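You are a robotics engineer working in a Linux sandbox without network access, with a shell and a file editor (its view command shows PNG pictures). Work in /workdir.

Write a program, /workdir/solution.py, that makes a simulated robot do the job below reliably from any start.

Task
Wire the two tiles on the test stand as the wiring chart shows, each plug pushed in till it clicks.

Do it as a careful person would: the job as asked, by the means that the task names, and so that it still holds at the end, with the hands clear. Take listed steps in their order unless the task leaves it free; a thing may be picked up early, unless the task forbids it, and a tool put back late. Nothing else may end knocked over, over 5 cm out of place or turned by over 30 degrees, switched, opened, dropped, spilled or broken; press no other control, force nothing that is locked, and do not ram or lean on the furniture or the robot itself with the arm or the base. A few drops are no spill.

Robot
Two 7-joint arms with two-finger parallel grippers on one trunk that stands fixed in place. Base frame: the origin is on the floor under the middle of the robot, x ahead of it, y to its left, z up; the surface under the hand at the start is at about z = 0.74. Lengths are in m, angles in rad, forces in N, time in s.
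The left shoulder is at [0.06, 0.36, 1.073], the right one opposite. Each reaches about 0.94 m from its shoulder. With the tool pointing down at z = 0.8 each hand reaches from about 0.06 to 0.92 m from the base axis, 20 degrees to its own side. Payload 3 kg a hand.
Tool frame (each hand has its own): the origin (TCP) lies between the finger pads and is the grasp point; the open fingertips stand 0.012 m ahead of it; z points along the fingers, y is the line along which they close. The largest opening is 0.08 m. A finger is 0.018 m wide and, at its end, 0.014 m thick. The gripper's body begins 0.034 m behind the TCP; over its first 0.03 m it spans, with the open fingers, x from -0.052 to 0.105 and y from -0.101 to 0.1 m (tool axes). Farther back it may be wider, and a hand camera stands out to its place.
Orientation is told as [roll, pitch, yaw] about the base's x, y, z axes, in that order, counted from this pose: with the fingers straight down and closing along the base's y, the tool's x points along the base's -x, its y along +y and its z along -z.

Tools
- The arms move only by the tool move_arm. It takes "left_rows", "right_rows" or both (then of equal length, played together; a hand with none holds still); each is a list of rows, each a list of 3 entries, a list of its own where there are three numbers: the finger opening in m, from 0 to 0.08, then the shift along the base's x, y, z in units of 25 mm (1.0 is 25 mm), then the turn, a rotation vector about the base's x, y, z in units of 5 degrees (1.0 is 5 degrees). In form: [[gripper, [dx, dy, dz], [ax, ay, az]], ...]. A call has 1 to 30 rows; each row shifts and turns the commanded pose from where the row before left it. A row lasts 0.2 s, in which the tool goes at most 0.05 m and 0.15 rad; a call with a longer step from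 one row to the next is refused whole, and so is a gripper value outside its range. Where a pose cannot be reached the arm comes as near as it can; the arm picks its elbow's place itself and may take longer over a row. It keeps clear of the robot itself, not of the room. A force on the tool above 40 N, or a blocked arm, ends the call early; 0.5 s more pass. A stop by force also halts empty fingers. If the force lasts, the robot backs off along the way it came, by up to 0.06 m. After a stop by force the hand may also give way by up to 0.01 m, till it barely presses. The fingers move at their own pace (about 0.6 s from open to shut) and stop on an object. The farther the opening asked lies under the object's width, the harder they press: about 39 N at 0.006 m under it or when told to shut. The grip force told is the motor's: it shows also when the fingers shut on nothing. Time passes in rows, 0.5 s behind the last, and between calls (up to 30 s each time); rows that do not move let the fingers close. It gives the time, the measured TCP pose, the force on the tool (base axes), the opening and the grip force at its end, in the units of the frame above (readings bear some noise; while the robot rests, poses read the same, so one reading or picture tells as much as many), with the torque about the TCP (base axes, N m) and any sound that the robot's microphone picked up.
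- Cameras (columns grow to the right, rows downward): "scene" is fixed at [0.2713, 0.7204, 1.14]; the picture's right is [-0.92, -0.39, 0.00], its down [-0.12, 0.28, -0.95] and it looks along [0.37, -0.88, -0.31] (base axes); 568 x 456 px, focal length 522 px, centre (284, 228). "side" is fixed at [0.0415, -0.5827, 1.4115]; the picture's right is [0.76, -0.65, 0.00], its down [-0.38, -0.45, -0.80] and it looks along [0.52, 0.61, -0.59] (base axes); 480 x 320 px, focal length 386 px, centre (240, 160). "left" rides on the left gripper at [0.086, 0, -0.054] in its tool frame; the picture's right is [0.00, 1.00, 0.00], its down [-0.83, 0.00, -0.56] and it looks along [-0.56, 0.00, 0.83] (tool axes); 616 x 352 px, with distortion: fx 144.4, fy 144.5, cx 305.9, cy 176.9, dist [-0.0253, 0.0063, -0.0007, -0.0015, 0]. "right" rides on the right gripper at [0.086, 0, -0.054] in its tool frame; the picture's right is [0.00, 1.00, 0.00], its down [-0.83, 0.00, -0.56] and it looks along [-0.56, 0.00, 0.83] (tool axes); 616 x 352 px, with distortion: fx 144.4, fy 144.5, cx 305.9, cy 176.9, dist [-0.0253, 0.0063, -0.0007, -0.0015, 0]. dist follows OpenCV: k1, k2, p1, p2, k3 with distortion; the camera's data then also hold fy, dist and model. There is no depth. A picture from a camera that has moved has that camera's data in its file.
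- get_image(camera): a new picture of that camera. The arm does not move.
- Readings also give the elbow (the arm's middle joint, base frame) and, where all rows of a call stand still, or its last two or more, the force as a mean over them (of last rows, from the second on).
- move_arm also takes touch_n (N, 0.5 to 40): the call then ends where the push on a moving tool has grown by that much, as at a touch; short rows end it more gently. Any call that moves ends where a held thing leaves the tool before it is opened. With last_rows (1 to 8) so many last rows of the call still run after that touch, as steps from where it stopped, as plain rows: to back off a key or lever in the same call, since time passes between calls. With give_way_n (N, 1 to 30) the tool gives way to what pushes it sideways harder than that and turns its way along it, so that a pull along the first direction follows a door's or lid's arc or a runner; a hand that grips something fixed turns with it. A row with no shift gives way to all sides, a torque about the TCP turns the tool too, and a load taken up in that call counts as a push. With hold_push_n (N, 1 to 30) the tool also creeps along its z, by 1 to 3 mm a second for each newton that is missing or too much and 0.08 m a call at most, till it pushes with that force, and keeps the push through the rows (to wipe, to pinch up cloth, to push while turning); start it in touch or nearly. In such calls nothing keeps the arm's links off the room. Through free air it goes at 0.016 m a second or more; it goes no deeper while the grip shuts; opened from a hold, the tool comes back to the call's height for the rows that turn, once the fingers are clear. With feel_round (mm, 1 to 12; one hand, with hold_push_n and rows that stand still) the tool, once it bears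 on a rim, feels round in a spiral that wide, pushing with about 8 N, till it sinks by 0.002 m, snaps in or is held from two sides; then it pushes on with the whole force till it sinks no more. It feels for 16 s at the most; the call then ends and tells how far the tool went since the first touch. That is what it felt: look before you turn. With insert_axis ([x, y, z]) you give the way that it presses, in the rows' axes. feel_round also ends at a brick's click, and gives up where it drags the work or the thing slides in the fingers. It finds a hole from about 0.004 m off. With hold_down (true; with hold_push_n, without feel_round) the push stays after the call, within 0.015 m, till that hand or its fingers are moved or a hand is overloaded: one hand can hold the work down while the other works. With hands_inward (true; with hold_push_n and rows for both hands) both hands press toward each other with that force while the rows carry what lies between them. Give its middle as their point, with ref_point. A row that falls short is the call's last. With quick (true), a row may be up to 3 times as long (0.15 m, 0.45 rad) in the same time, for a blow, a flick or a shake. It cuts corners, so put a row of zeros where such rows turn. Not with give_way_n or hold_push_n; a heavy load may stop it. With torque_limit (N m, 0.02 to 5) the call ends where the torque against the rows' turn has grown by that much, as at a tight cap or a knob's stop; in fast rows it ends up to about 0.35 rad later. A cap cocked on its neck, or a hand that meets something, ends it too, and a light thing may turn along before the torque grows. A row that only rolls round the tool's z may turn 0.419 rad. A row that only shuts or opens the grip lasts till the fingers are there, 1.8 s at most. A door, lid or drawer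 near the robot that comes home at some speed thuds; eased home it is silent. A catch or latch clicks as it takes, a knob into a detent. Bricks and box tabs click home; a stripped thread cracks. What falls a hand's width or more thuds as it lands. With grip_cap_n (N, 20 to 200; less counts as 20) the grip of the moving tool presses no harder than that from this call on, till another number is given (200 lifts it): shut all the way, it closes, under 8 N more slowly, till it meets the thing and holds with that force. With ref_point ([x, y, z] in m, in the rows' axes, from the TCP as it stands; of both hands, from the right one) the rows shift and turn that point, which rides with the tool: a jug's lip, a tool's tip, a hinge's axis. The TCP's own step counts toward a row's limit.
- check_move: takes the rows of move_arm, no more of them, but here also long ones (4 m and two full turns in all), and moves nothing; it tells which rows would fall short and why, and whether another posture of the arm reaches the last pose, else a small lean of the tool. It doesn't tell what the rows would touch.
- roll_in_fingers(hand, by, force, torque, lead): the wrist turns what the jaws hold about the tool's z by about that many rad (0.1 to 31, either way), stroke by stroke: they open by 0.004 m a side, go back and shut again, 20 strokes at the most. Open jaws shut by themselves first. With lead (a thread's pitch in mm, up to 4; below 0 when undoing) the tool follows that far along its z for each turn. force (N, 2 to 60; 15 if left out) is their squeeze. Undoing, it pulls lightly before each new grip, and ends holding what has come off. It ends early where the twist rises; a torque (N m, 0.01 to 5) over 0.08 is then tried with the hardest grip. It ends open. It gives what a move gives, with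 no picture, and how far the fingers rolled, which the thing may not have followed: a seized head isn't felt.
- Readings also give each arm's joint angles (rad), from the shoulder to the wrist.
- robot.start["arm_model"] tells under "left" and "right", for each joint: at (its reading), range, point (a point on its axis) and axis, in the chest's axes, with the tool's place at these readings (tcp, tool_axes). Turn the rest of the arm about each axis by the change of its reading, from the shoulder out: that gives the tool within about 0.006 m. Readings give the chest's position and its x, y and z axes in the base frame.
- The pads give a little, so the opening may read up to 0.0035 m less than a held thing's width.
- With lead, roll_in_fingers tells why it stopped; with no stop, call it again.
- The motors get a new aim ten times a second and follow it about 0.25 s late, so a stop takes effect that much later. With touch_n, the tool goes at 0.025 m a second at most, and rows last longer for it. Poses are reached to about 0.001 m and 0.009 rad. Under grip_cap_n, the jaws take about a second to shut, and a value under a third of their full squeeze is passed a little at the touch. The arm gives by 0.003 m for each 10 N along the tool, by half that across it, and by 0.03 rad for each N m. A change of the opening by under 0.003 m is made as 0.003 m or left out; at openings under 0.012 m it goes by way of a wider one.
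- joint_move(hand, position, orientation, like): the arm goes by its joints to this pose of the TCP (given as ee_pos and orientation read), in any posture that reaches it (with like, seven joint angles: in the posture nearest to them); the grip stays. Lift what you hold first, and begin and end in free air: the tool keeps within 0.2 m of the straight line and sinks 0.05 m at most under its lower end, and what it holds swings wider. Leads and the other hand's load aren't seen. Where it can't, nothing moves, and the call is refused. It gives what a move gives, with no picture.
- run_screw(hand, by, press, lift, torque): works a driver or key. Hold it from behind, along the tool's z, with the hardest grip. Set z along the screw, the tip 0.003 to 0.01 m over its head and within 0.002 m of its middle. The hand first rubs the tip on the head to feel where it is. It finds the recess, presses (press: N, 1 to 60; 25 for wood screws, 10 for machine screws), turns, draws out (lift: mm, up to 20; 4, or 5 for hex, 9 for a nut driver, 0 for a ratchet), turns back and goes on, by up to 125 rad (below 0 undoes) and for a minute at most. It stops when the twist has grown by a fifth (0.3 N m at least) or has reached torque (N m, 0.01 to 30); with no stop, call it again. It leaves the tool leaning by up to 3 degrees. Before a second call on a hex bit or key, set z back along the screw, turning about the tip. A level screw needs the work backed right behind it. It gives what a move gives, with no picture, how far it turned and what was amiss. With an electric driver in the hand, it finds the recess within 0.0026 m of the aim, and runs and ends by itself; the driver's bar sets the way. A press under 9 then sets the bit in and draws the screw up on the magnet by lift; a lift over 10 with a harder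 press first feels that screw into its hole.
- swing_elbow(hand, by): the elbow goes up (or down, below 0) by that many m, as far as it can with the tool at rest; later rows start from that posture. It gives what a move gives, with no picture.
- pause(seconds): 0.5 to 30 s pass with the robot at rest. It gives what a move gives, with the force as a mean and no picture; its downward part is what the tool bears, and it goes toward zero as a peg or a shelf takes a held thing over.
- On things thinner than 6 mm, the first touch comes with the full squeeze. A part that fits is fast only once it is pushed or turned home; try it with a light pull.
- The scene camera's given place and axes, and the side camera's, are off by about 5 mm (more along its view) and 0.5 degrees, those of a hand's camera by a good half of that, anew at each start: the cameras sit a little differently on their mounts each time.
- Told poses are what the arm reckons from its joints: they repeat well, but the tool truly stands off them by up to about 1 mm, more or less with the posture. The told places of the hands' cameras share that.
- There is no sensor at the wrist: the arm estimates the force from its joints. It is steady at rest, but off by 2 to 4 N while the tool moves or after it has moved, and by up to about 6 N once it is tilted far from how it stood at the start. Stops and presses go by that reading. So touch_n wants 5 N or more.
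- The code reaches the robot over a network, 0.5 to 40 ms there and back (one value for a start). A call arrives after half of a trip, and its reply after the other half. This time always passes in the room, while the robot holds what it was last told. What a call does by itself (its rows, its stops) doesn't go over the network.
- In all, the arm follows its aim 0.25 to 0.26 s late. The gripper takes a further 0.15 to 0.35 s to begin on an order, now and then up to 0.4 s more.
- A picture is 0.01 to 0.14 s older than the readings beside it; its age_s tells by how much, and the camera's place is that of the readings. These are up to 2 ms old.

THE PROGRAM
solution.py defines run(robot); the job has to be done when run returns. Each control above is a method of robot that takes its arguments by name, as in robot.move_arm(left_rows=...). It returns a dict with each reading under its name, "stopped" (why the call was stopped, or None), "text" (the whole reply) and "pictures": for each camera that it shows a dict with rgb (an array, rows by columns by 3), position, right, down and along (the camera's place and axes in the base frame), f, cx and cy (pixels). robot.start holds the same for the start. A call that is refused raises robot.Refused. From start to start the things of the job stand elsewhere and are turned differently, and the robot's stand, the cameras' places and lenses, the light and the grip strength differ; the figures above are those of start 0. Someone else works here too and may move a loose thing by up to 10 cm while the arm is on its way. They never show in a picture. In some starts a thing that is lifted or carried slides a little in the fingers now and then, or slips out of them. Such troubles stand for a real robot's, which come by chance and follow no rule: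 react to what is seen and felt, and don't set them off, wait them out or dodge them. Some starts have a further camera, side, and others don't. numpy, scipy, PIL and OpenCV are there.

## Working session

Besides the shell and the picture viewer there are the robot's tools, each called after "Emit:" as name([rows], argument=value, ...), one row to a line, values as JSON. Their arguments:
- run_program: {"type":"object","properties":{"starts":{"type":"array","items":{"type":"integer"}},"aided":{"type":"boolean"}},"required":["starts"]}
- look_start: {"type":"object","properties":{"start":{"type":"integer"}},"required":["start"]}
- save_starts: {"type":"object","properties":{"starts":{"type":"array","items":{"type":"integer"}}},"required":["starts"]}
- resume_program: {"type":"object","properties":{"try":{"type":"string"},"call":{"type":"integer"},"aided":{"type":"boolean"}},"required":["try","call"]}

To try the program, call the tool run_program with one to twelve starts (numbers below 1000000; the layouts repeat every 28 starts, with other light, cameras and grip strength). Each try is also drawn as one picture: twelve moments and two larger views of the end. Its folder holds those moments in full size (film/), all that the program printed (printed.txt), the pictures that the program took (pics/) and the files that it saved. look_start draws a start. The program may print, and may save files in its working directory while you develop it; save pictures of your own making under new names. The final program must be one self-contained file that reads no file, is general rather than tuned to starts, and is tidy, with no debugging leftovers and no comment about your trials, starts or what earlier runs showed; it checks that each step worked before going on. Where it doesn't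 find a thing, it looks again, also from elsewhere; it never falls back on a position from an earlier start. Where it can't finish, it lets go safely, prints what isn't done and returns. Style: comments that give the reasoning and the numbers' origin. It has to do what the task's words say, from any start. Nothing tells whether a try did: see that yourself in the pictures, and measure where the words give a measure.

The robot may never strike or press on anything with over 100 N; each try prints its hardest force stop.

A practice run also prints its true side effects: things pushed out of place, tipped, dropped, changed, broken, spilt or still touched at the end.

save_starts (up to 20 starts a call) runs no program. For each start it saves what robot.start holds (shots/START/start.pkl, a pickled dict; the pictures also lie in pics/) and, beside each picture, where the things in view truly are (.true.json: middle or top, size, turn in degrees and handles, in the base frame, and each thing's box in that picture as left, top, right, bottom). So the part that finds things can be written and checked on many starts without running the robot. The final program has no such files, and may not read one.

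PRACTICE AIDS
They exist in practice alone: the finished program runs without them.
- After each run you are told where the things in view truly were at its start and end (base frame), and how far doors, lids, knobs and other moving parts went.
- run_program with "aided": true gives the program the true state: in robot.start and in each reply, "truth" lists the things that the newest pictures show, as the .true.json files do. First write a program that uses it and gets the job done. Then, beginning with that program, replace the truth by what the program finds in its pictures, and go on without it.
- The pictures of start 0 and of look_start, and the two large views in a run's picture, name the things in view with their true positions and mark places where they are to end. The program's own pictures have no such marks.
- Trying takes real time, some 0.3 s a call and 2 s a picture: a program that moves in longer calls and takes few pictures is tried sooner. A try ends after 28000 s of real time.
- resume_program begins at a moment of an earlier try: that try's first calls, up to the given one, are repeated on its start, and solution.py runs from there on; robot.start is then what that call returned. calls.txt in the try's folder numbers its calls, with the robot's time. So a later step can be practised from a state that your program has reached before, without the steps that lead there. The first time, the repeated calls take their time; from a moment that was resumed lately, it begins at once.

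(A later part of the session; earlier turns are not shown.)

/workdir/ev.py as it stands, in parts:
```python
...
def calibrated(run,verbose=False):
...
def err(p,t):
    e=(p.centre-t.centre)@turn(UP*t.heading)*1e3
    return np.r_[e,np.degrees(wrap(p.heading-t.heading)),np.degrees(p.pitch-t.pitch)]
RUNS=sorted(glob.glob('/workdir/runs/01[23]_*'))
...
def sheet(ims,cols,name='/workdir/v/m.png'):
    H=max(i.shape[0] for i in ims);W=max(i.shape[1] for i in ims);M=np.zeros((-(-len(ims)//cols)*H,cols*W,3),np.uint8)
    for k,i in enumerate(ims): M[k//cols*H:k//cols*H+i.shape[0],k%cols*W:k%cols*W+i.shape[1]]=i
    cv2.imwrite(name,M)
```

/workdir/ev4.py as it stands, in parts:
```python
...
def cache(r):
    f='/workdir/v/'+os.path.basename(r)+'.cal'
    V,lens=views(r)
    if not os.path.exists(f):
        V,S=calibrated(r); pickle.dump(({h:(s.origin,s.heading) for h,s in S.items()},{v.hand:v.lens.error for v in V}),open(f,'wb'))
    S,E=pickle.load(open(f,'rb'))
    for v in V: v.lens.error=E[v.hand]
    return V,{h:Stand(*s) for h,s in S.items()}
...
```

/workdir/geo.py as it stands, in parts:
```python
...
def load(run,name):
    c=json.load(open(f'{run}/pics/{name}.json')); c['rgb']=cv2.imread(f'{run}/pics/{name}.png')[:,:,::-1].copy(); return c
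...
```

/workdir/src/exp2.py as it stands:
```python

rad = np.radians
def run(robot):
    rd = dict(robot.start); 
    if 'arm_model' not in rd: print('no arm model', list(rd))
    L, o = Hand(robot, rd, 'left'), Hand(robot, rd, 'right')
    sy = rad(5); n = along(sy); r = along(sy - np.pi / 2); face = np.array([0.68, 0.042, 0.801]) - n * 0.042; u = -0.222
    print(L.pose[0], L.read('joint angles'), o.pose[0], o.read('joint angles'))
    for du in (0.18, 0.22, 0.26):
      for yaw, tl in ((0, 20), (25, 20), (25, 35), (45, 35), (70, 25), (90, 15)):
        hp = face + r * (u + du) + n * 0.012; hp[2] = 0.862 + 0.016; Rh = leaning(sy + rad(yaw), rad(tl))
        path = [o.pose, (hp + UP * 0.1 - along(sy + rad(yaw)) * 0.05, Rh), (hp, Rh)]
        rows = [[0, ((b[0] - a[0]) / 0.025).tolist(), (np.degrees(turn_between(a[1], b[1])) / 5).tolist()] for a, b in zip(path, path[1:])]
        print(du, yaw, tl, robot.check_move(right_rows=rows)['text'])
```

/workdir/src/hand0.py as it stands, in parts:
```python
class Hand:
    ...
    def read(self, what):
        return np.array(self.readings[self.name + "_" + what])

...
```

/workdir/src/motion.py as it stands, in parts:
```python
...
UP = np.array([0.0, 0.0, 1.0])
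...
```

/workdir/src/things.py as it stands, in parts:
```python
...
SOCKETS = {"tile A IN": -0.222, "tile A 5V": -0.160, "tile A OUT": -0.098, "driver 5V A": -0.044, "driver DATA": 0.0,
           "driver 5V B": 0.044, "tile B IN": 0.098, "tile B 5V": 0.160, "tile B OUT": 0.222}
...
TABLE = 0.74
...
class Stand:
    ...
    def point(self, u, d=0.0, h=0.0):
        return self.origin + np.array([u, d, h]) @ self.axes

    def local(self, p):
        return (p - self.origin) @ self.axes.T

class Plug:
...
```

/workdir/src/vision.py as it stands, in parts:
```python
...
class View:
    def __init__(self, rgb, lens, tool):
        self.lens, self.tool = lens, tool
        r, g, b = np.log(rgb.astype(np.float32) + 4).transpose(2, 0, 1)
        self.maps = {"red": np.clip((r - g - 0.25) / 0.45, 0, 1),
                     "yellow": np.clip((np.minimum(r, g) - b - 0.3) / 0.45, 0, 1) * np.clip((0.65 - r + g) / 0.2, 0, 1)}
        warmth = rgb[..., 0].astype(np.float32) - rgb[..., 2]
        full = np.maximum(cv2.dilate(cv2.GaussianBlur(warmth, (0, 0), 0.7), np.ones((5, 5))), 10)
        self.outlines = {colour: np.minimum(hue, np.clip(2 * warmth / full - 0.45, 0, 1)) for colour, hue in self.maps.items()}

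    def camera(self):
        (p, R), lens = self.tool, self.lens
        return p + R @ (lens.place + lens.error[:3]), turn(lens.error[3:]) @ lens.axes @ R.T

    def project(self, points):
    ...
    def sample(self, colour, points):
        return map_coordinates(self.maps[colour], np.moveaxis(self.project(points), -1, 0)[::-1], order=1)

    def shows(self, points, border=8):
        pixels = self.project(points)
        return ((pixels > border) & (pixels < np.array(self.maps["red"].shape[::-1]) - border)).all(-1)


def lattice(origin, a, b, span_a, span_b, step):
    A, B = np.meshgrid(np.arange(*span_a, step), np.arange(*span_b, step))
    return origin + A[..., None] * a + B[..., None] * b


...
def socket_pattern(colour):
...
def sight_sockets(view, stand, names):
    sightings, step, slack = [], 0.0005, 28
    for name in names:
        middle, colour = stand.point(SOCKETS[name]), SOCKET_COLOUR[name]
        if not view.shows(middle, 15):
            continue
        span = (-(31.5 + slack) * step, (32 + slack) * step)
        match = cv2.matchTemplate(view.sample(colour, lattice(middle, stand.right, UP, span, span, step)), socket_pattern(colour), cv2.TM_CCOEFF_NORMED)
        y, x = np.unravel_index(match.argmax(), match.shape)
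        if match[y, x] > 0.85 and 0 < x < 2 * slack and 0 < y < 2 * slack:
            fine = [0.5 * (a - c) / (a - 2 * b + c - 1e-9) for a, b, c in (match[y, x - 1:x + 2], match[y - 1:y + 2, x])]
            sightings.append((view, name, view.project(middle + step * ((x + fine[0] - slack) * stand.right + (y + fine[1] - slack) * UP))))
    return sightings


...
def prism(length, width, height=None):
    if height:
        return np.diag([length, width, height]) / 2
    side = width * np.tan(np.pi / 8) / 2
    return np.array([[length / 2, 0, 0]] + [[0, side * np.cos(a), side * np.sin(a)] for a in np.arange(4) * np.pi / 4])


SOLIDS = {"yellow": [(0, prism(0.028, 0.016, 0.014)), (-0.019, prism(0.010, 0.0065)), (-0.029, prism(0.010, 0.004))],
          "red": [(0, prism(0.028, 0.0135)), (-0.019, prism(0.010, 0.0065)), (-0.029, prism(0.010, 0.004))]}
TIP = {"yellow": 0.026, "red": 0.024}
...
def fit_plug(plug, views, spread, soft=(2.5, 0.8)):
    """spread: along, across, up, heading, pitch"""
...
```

View /workdir/v/m.png

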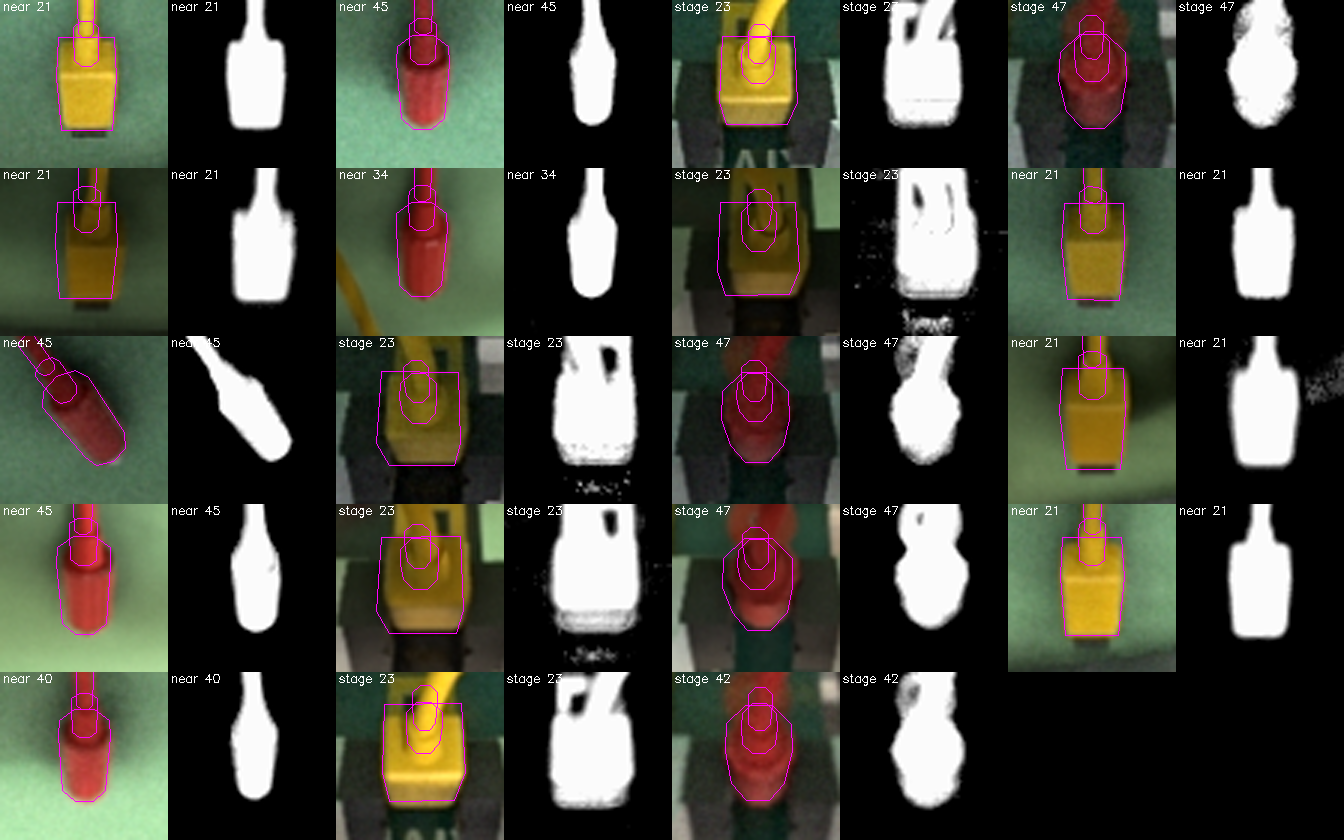

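```bash
cd /workdir && cat > ev5.py <<'EOF'
exec(open('/workdir/ev4.py').read().split("if __name__")[0])
D=[];H=[]
for r in RUNS[::1]:
    V,S=cache(r)
    for a,b,c in zip(V,V[1:],V[2:]):
        if a.tag!='above' or b.tag!='near' or not b.plugs or b.tipped: continue
        t=min(b.plugs,key=lambda p:np.linalg.norm(p.centre-b.tool[0]+UP*0.058))
        if np.linalg.norm(t.centre-b.tool[0]+UP*0.058)>0.02 or abs(t.pitch)>0.03: continue
        D.append((a,b,t))
        if c.tag=='lifted' and c.plugs:
            t=min(c.plugs,key=lambda p:np.linalg.norm(p.centre-c.tool[0]))
            if np.linalg.norm(t.centre-c.tool[0])<0.015 and abs(t.pitch)<0.05: H.append((c,t))
np.set_printoptions(precision=2)
def test(c,solids):
    SOLIDS[c]=solids; E=[];F=[]
    for a,b,t in [d for d in D if d[2].colour==c][::2]:
        p=Plug(t.colour,np.r_[t.centre[:2],TABLE+0.007],t.heading)
        p1,f1,c1=fit_plug(p,[b],(0.01,0.01,0,0.4,0)); p2,f2,c2=fit_plug(p,[b],(0.01,0.01,0,0.4,0.3))
        E.append(np.r_[err(p1,t)[[0,1,3]],c1*10,err(p2,t)[[0,4]]])
    for v,t in [h for h in H if h[1].colour==c][::2]:
        p2,f2,c2=fit_plug(t,[v],(0.003,0.003,0.003,0,0.3)); F.append(np.r_[err(p2,t)[[0,1,2,4]],c2*10])
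    mad=lambda E:1.5*np.median(np.abs(E-np.median(E,0)),0)
    print(c[0],np.median(E,0),mad(E),'| hand',np.median(F,0),mad(F))
if __name__=='__main__':
  for L,W,Hh,rl,rw in[(28,16,14,10,6.5),(28,15.5,13.5,10,6.5),(29,16,14,10,7),(28,16,14,9,7.5),(28,16,13,10,7)]:
    print(L,W,Hh,rl,rw,end=' '); test('yellow',[(0,prism(L/1e3,W/1e3,Hh/1e3)),(-(L+rl)/2e3,prism(rl/1e3,rw/1e3)),(-0.029,prism(0.01,0.004))])
  for L,W,rl,rw in[(28,13.5,10,6.5),(28,12.5,10,6.5),(28,13,10,7.5),(27,13,10,7)]:
    print(L,W,rl,rw,end=' '); test('red',[(0,prism(L/1e3,W/1e3)),(-(L+rl)/2e3,prism(rl/1e3,rw/1e3)),(-0.029,prism(0.01,0.004))])
EOF
time python3 ev5.py
```

```text
28 16 14 10 6.5 y [-0.87  0.32 -0.13 -3.87 -1.07  1.76] [1.2  0.78 0.52 0.14 0.76 4.1 ] | hand [-0.56  0.01 -2.54  6.   -2.93] [1.93 0.82 1.46 8.42 0.22]
28 15.5 13.5 10 6.5 y [-0.83  0.35 -0.11 -4.06 -1.36  3.6 ] [1.23 0.73 0.53 0.12 0.85 5.73] | hand [-3.    0.   -1.69  5.3  -3.02] [1.72 0.8  1.51 8.24 0.22]
29 16 14 10 7 y [-0.88  0.31 -0.11 -3.66 -0.53 -0.86] [1.08 0.77 0.48 0.21 0.87 2.65] | hand [-0.24  0.02 -2.53  4.9  -2.91] [2.08 0.77 1.44 7.73 0.21]
28 16 14 9 7.5 y [-0.81  0.32 -0.11 -3.85 -0.62  0.93] [1.24 0.78 0.55 0.17 0.91 3.15] | hand [-0.72  0.01 -2.52  5.89 -2.95] [2.16 0.8  1.55 8.26 0.24]
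28 16 13 10 7 y [-0.35  0.34 -0.1  -4.06 -0.64  3.46] [1.11 0.76 0.46 0.11 0.88 4.83] | hand [-1.14  0.02 -2.16  6.96 -3.01] [1.9  0.84 1.12 8.7  0.22]
28 13.5 10 6.5 r [-0.96  0.25 -0.01 -3.4  -0.85 -1.59] [1.08 1.12 0.5  0.35 1.08 2.71] | hand [ 3.29  0.47 -2.83 -6.71 -3.01] [0.94 0.85 1.16 7.5  0.39]
28 12.5 10 6.5 r [-0.59  0.31  0.03 -4.06 -0.98  2.05] [1.17 1.06 0.4  0.38 1.01 2.65] | hand [-0.15  0.4  -2.05 -4.15 -2.9 ] [ 2.02  0.78  1.49 10.22  0.16]
28 13 10 7.5 r [-0.58  0.22  0.05 -3.66 -0.49 -1.79] [1.21 1.17 0.37 0.35 1.23 2.69] | hand [ 1.17  0.36 -2.25 -4.43 -3.09] [1.2  0.73 1.48 7.93 0.27]
27 13 10 7 r [-0.38  0.24  0.07 -3.84 -0.78  1.05] [1.26 1.12 0.36 0.39 1.33 2.89] | hand [ 1.67  0.4  -2.46 -4.05 -2.85] [ 2.22  0.78  1.47 10.53  0.22]
real	1m7.866s
user	1m30.367s
sys	0m1.239s
```

```bash
cd /workdir && cat > ev7.py <<'EOF'
exec(open('/workdir/ev4.py').read().split("if __name__")[0])
def score(view,stand,name):
    step,slack=0.0005,28; middle,colour=stand.point(SOCKETS[name]),SOCKET_COLOUR[name]; span=(-(31.5+slack)*step,(32+slack)*step)
    return cv2.matchTemplate(view.sample(colour,lattice(middle,stand.right,UP,span,span,step)),socket_pattern(colour),cv2.TM_CCOEFF_NORMED).max()
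R=[]
for r in RUNS:
    V,S=cache(r)
    for v in V:
        if v.tag not in('over','stage') or v.tipped or v.stand is None: continue
        st=S[v.hand]
        if np.linalg.norm(st.origin-v.stand.origin)>0.005: continue
        for n,u in SOCKETS.items():
            if not v.shows(st.point(u),15): continue
            occ=any(np.linalg.norm(p.centre-st.point(u,0.014))<0.012 for p in v.plugs)
            R.append((v.tag=='over',occ,SOCKET_COLOUR[n]=='red',abs(st.local(v.camera()[0])[0]-u),score(v,st,n)))
R=np.array(R,float); np.set_printoptions(precision=2)
for o in(1,0):
  for occ in(0,1):
    for red in(0,1):
      print('over' if o else 'stage','occ' if occ else 'free','red' if red else 'yel',end=' ')
      for a,b in((0,0.03),(0.03,0.12),(0.12,0.24)):
        x=R[(R[:,0]==o)&(R[:,1]==occ)&(R[:,2]==red)&(R[:,3]>=a)&(R[:,3]<b),4]
        print(len(x),np.percentile(x,[2,20,50,98]) if len(x) else '',end='  ')
      print()
L=pickle.load(open(RUNS[0]+'/log.pkl','rb')); print(L[0][2]['arm_model']['left']['range']); print({r['heard'] for n,k,r in L if r and 'heard' in r})
EOF
python3 ev7.py
```

```text
over free yel 20 [0.   0.51 0.53 0.64]  64 [0.   0.33 0.55 0.76]  80 [0.   0.53 0.54 0.73]  
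over free red 38 [0.   0.   0.91 0.95]  85 [0.   0.28 0.91 0.94]  105 [0.   0.89 0.91 0.93]  
over occ yel 34 [0.   0.   0.51 0.62]  73 [0.   0.   0.36 0.58]  69 [0.44 0.5  0.52 0.55]  
over occ red 1 [0.69 0.69 0.69 0.69]  46 [0.   0.   0.15 0.78]  22 [0.69 0.7  0.71 0.74]  
stage free yel 37 [0.45 0.47 0.49 0.56]  35 [0.71 0.77 0.81 0.9 ]  61 [0.69 0.76 0.82 0.92]  
stage free red 31 [0.56 0.61 0.65 0.73]  89 [0.84 0.9  0.94 0.99]  65 [0.78 0.94 0.98 0.99]  
stage occ yel 0   64 [0.49 0.53 0.56 0.62]  59 [0.48 0.56 0.6  0.67]  
stage occ red 0   21 [0.65 0.68 0.74 0.76]  13 [0.54 0.57 0.62 0.79]  
[[-2.86234, 2.86234], [-1.72788, 1.72788], [-2.86234, 2.86234], [0.10472, 3.03687], [-2.86234, 2.86234], [-0.57596, 3.12414], [-3.64774, 2.07694]]
{'snap'}
```

```bash
cd /workdir && cat > ev8.py <<'EOF'
exec(open('/workdir/ev4.py').read().split("if __name__")[0])
ims=[]
for r in (RUNS[0],RUNS[4],RUNS[6]):
    V,S=cache(r)
    for v in [V[1],V[3],V[4],V[13],V[17],V[23]]:
        st=S[v.hand]
        P=lattice(st.point(0),st.right,-UP,(-0.25,0.07),(-0.022,0.022),0.0004)
        m=v.project(P).astype(np.float32); im=cv2.remap(v.rgb[:,:,::-1],m[...,0],m[...,1],cv2.INTER_CUBIC)
        im=np.clip(im*1.5,0,255).astype(np.uint8)
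        cv2.putText(im,f'{r[-6:]} {v.tag}',(2,10),0,0.4,(255,255,255),1)
        for u in SOCKETS.values():
            x=int((u+0.25)/0.0004); cv2.rectangle(im,(x-30,25),(x+30,85),(255,0,255),1)
        ims.append(im)
sheet(ims,2)
EOF
python3 ev8.py
```

```text
(no output)
```

View /workdir/v/m.png

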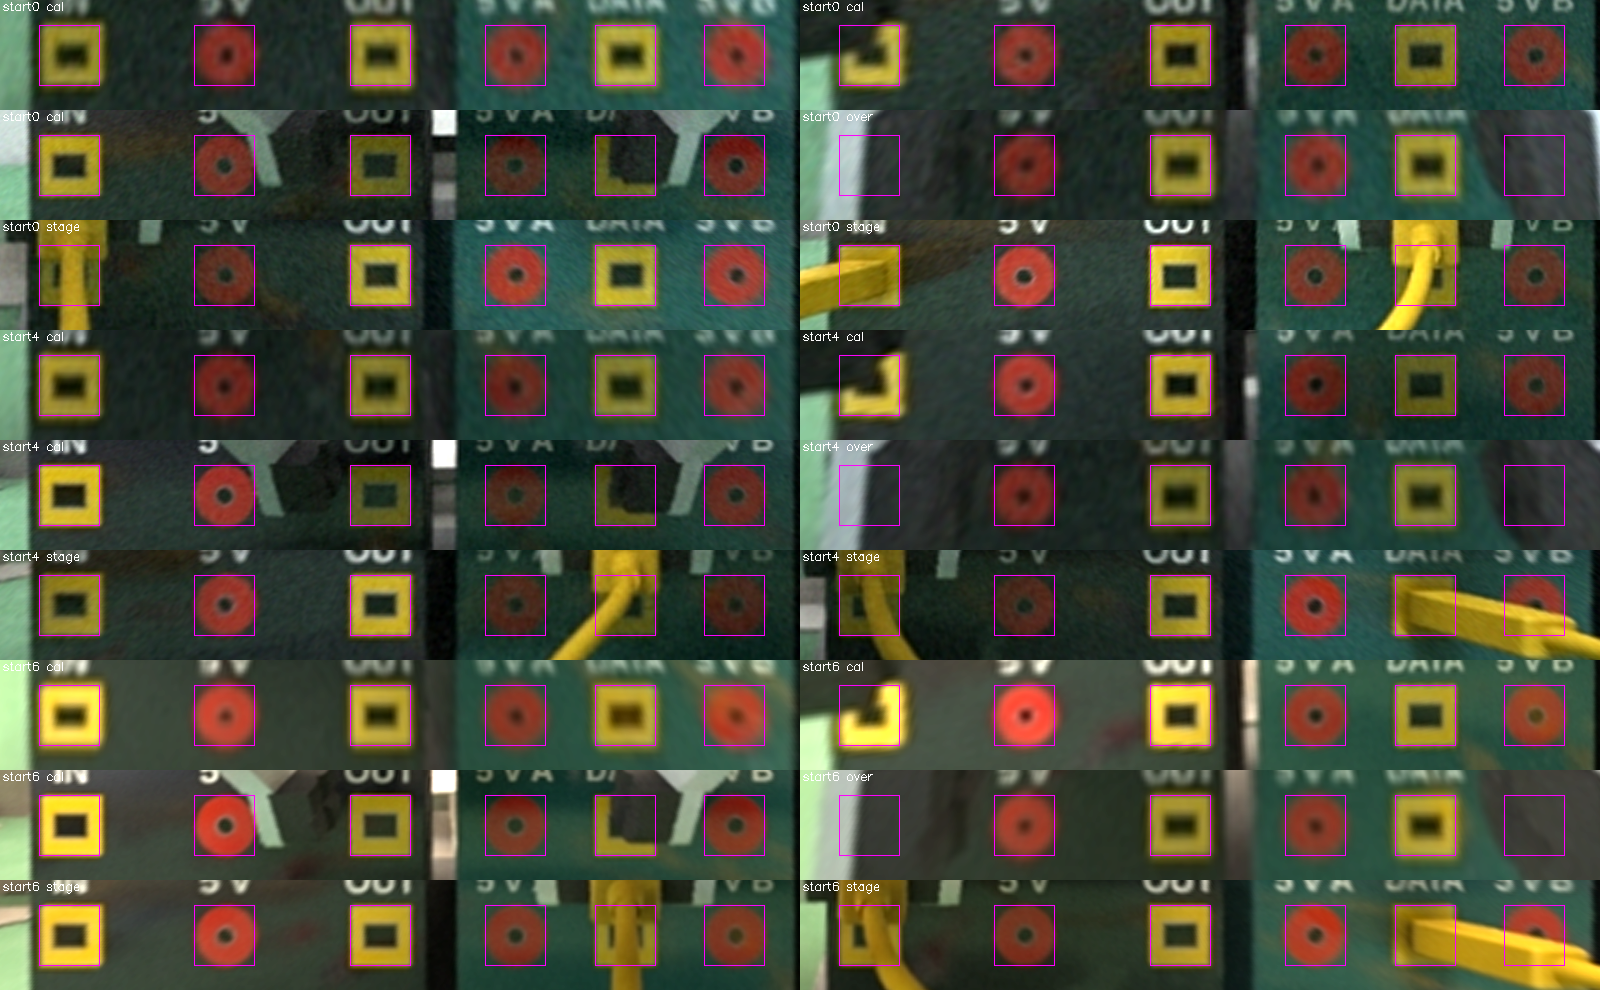

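```bash
cd /workdir && mkdir -p old && cp src/*.py old/ && rm src/exp1.py src/exp2.py src/job0.py src/hand0.py && python3 - <<'EOF'
s=open('src/vision.py').read()
s=s.replace("for colour, hue in self.maps.items()}\n","for colour, hue in self.maps.items()}\n        self.maps[\"warmth\"] = warmth\n")
s=s.replace("match = cv2.matchTemplate(view.sample(colour, lattice(","match = cv2.matchTemplate(view.sample(\"warmth\", lattice(")
s=s.replace('''SOLIDS = {"yellow": [(0, prism(0.028, 0.016, 0.014)), (-0.019, prism(0.010, 0.0065)), (-0.029, prism(0.010, 0.004))],
          "red": [(0, prism(0.028, 0.0135)), (-0.019, prism(0.010, 0.0065)), (-0.029, prism(0.010, 0.004))]}''',
'''SOLIDS = {colour: [(0, body), (-0.019, prism(0.010, 0.007)), (-0.029, prism(0.010, 0.004))]
          for colour, body in (("yellow", prism(0.028, 0.0157, 0.0135)), ("red", prism(0.028, 0.0128)))}''')
open('src/vision.py','w').write(s)
s=open('ev7.py').read().replace("view.sample(colour,","view.sample('warmth',"); open('ev7.py','w').write(s)
EOF
rm v/*.cal; python3 ev7.py; python3 - <<'EOF'
exec(open('/workdir/ev.py').read())
for r in RUNS: calibrated(r,True)
EOF
```

```text
over free yel 20 [0.37 0.88 0.92 0.94]  64 [0.27 0.41 0.89 0.94]  80 [0.18 0.85 0.89 0.93]  
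over free red 39 [0.34 0.43 0.93 0.95]  84 [0.33 0.59 0.93 0.95]  105 [0.42 0.9  0.92 0.94]  
over occ yel 34 [0.25 0.32 0.41 0.48]  73 [0.24 0.28 0.35 0.43]  69 [0.33 0.35 0.37 0.42]  
over occ red 1 [0.64 0.64 0.64 0.64]  46 [0.28 0.37 0.49 0.7 ]  22 [0.56 0.57 0.59 0.66]  
stage free yel 37 [0.39 0.44 0.49 0.58]  35 [0.95 0.95 0.96 0.97]  61 [0.94 0.95 0.96 0.97]  
stage free red 31 [0.58 0.62 0.66 0.73]  89 [0.94 0.96 0.97 0.98]  65 [0.53 0.78 0.96 0.97]  
stage occ yel 0   64 [0.36 0.38 0.41 0.53]  59 [0.46 0.53 0.56 0.65]  
stage occ red 0   21 [0.59 0.61 0.67 0.75]  13 [0.53 0.55 0.57 0.78]  
[[-2.86234, 2.86234], [-1.72788, 1.72788], [-2.86234, 2.86234], [0.10472, 3.03687], [-2.86234, 2.86234], [-0.57596, 3.12414], [-3.64774, 2.07694]]
{'snap'}
/workdir/runs/012_start0 search 8.6 [-3.3 -1.1  0. ] -1.0
    left 40 0.19 [-0.7  0.7 -0.4] -0.34 [-1.6  0.7  1.9  6.2 -2.1  2.5]
    right 44 0.15 [ 0.2  1.  -0.2] -0.4 [ 2.5  0.1 -1.1  3.7  2.  -1. ]
/workdir/runs/012_start1 search 8.6 [-6.3  3.1  0. ] 0.0
    left 41 0.17 [-0.2  1.  -1.6] -0.39 [-4.5 -2.3  2.4  3.4  1.  -2.8]
    right 41 0.13 [0.2 0.2 0.3] -0.6 [-1.6  0.8  3.4  2.   0.9  1.7]
/workdir/runs/013_start2 search 8.5 [-4.2  3.7  0. ] 0.0
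    left 44 0.16 [-1.   0.7  0.9] 0.19 [-1.7 -1.9 -0.9  3.3  1.8  3.8]
    right 43 0.21 [0.6 0.3 0.1] 0.12 [-0.2 -2.   5.   1.2  5.9 -0.1]
/workdir/runs/013_start3 search 8.6 [-3.  -1.7  0. ] -1.0
    left 42 0.15 [-0.9  0.2  0.8] -0.14 [-3.9  2.   1.9  3.7  0.2  3.7]
    right 43 0.21 [-0.4  1.3  0. ] -0.3 [ 1.8  0.6 -0.  -4.4  3.5  5.1]
/workdir/runs/013_start4 search 8.4 [-9.   1.7  0. ] -1.0
    left 42 0.13 [-0.8  0.1 -0.4] -0.04 [-2.5  1.5  1.9  0.9  2.8  3.8]
    right 41 0.15 [ 0.3  1.4 -0.6] 0.03 [ 4.6 -0.1 -0.6  0.4 -0.9 -3.4]
/workdir/runs/013_start5 search 8.6 [ 2.  -0.7  0. ] 0.0
    left 42 0.19 [-0.9  0.8 -0.6] -0.22 [ 1.8  1.5 -2.6 -4.1  3.4  0.2]
    right 42 0.13 [-0.1  1.1  0.2] -0.25 [ 1.2  0.9  0.3  3.5 -0.1 -0.3]
/workdir/runs/013_start6 search 8.6 [-3.2 -0.7  0. ] 1.0
    left 39 0.12 [-0.5  0.7 -0.4] 0.43 [-2.7  0.7  3.8  4.1 -0.1 -2.9]
    right 44 0.16 [1.3 0.7 0.1] 0.42 [-0.3  1.7  2.1  0.5  3.1 -0.1]
/workdir/runs/013_start7 search 8.6 [-1.  -2.3  0. ] 0.0
    left 42 0.22 [0.2 0.8 1.4] 0.35 [-1.2  1.3 -2.  -1.4  1.1  0.3]
    right 44 0.2 [ 2.5  1.  -1.7] 0.22 [ 3.5 -2.8  0.1  4.8 -8.2  2.9]
/workdir/runs/013_start8 search 8.6 [6.  0.3 0. ] -1.0
    left 40 0.15 [-0.5  0.9  0.7] -0.39 [ 2.5 -0.1  2.  -2.8  0.8  2.9]
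    right 43 0.15 [0.  0.1 1.1] -0.6 [-4.7 -1.   0.4 -1.  -2.1  1.5]
/workdir/runs/013_start9 search 8.6 [-6.2 -1.3  0. ] -1.0
    left 40 0.18 [-0.6 -0.1 -1.3] -0.38 [-3.4  1.9  3.9  8.1  1.7  1. ]
    right 44 0.15 [-0.8  0.5  0.6] -0.39 [ 0.5 -0.8 -1.6  1.7 -1.5 -3. ]
```

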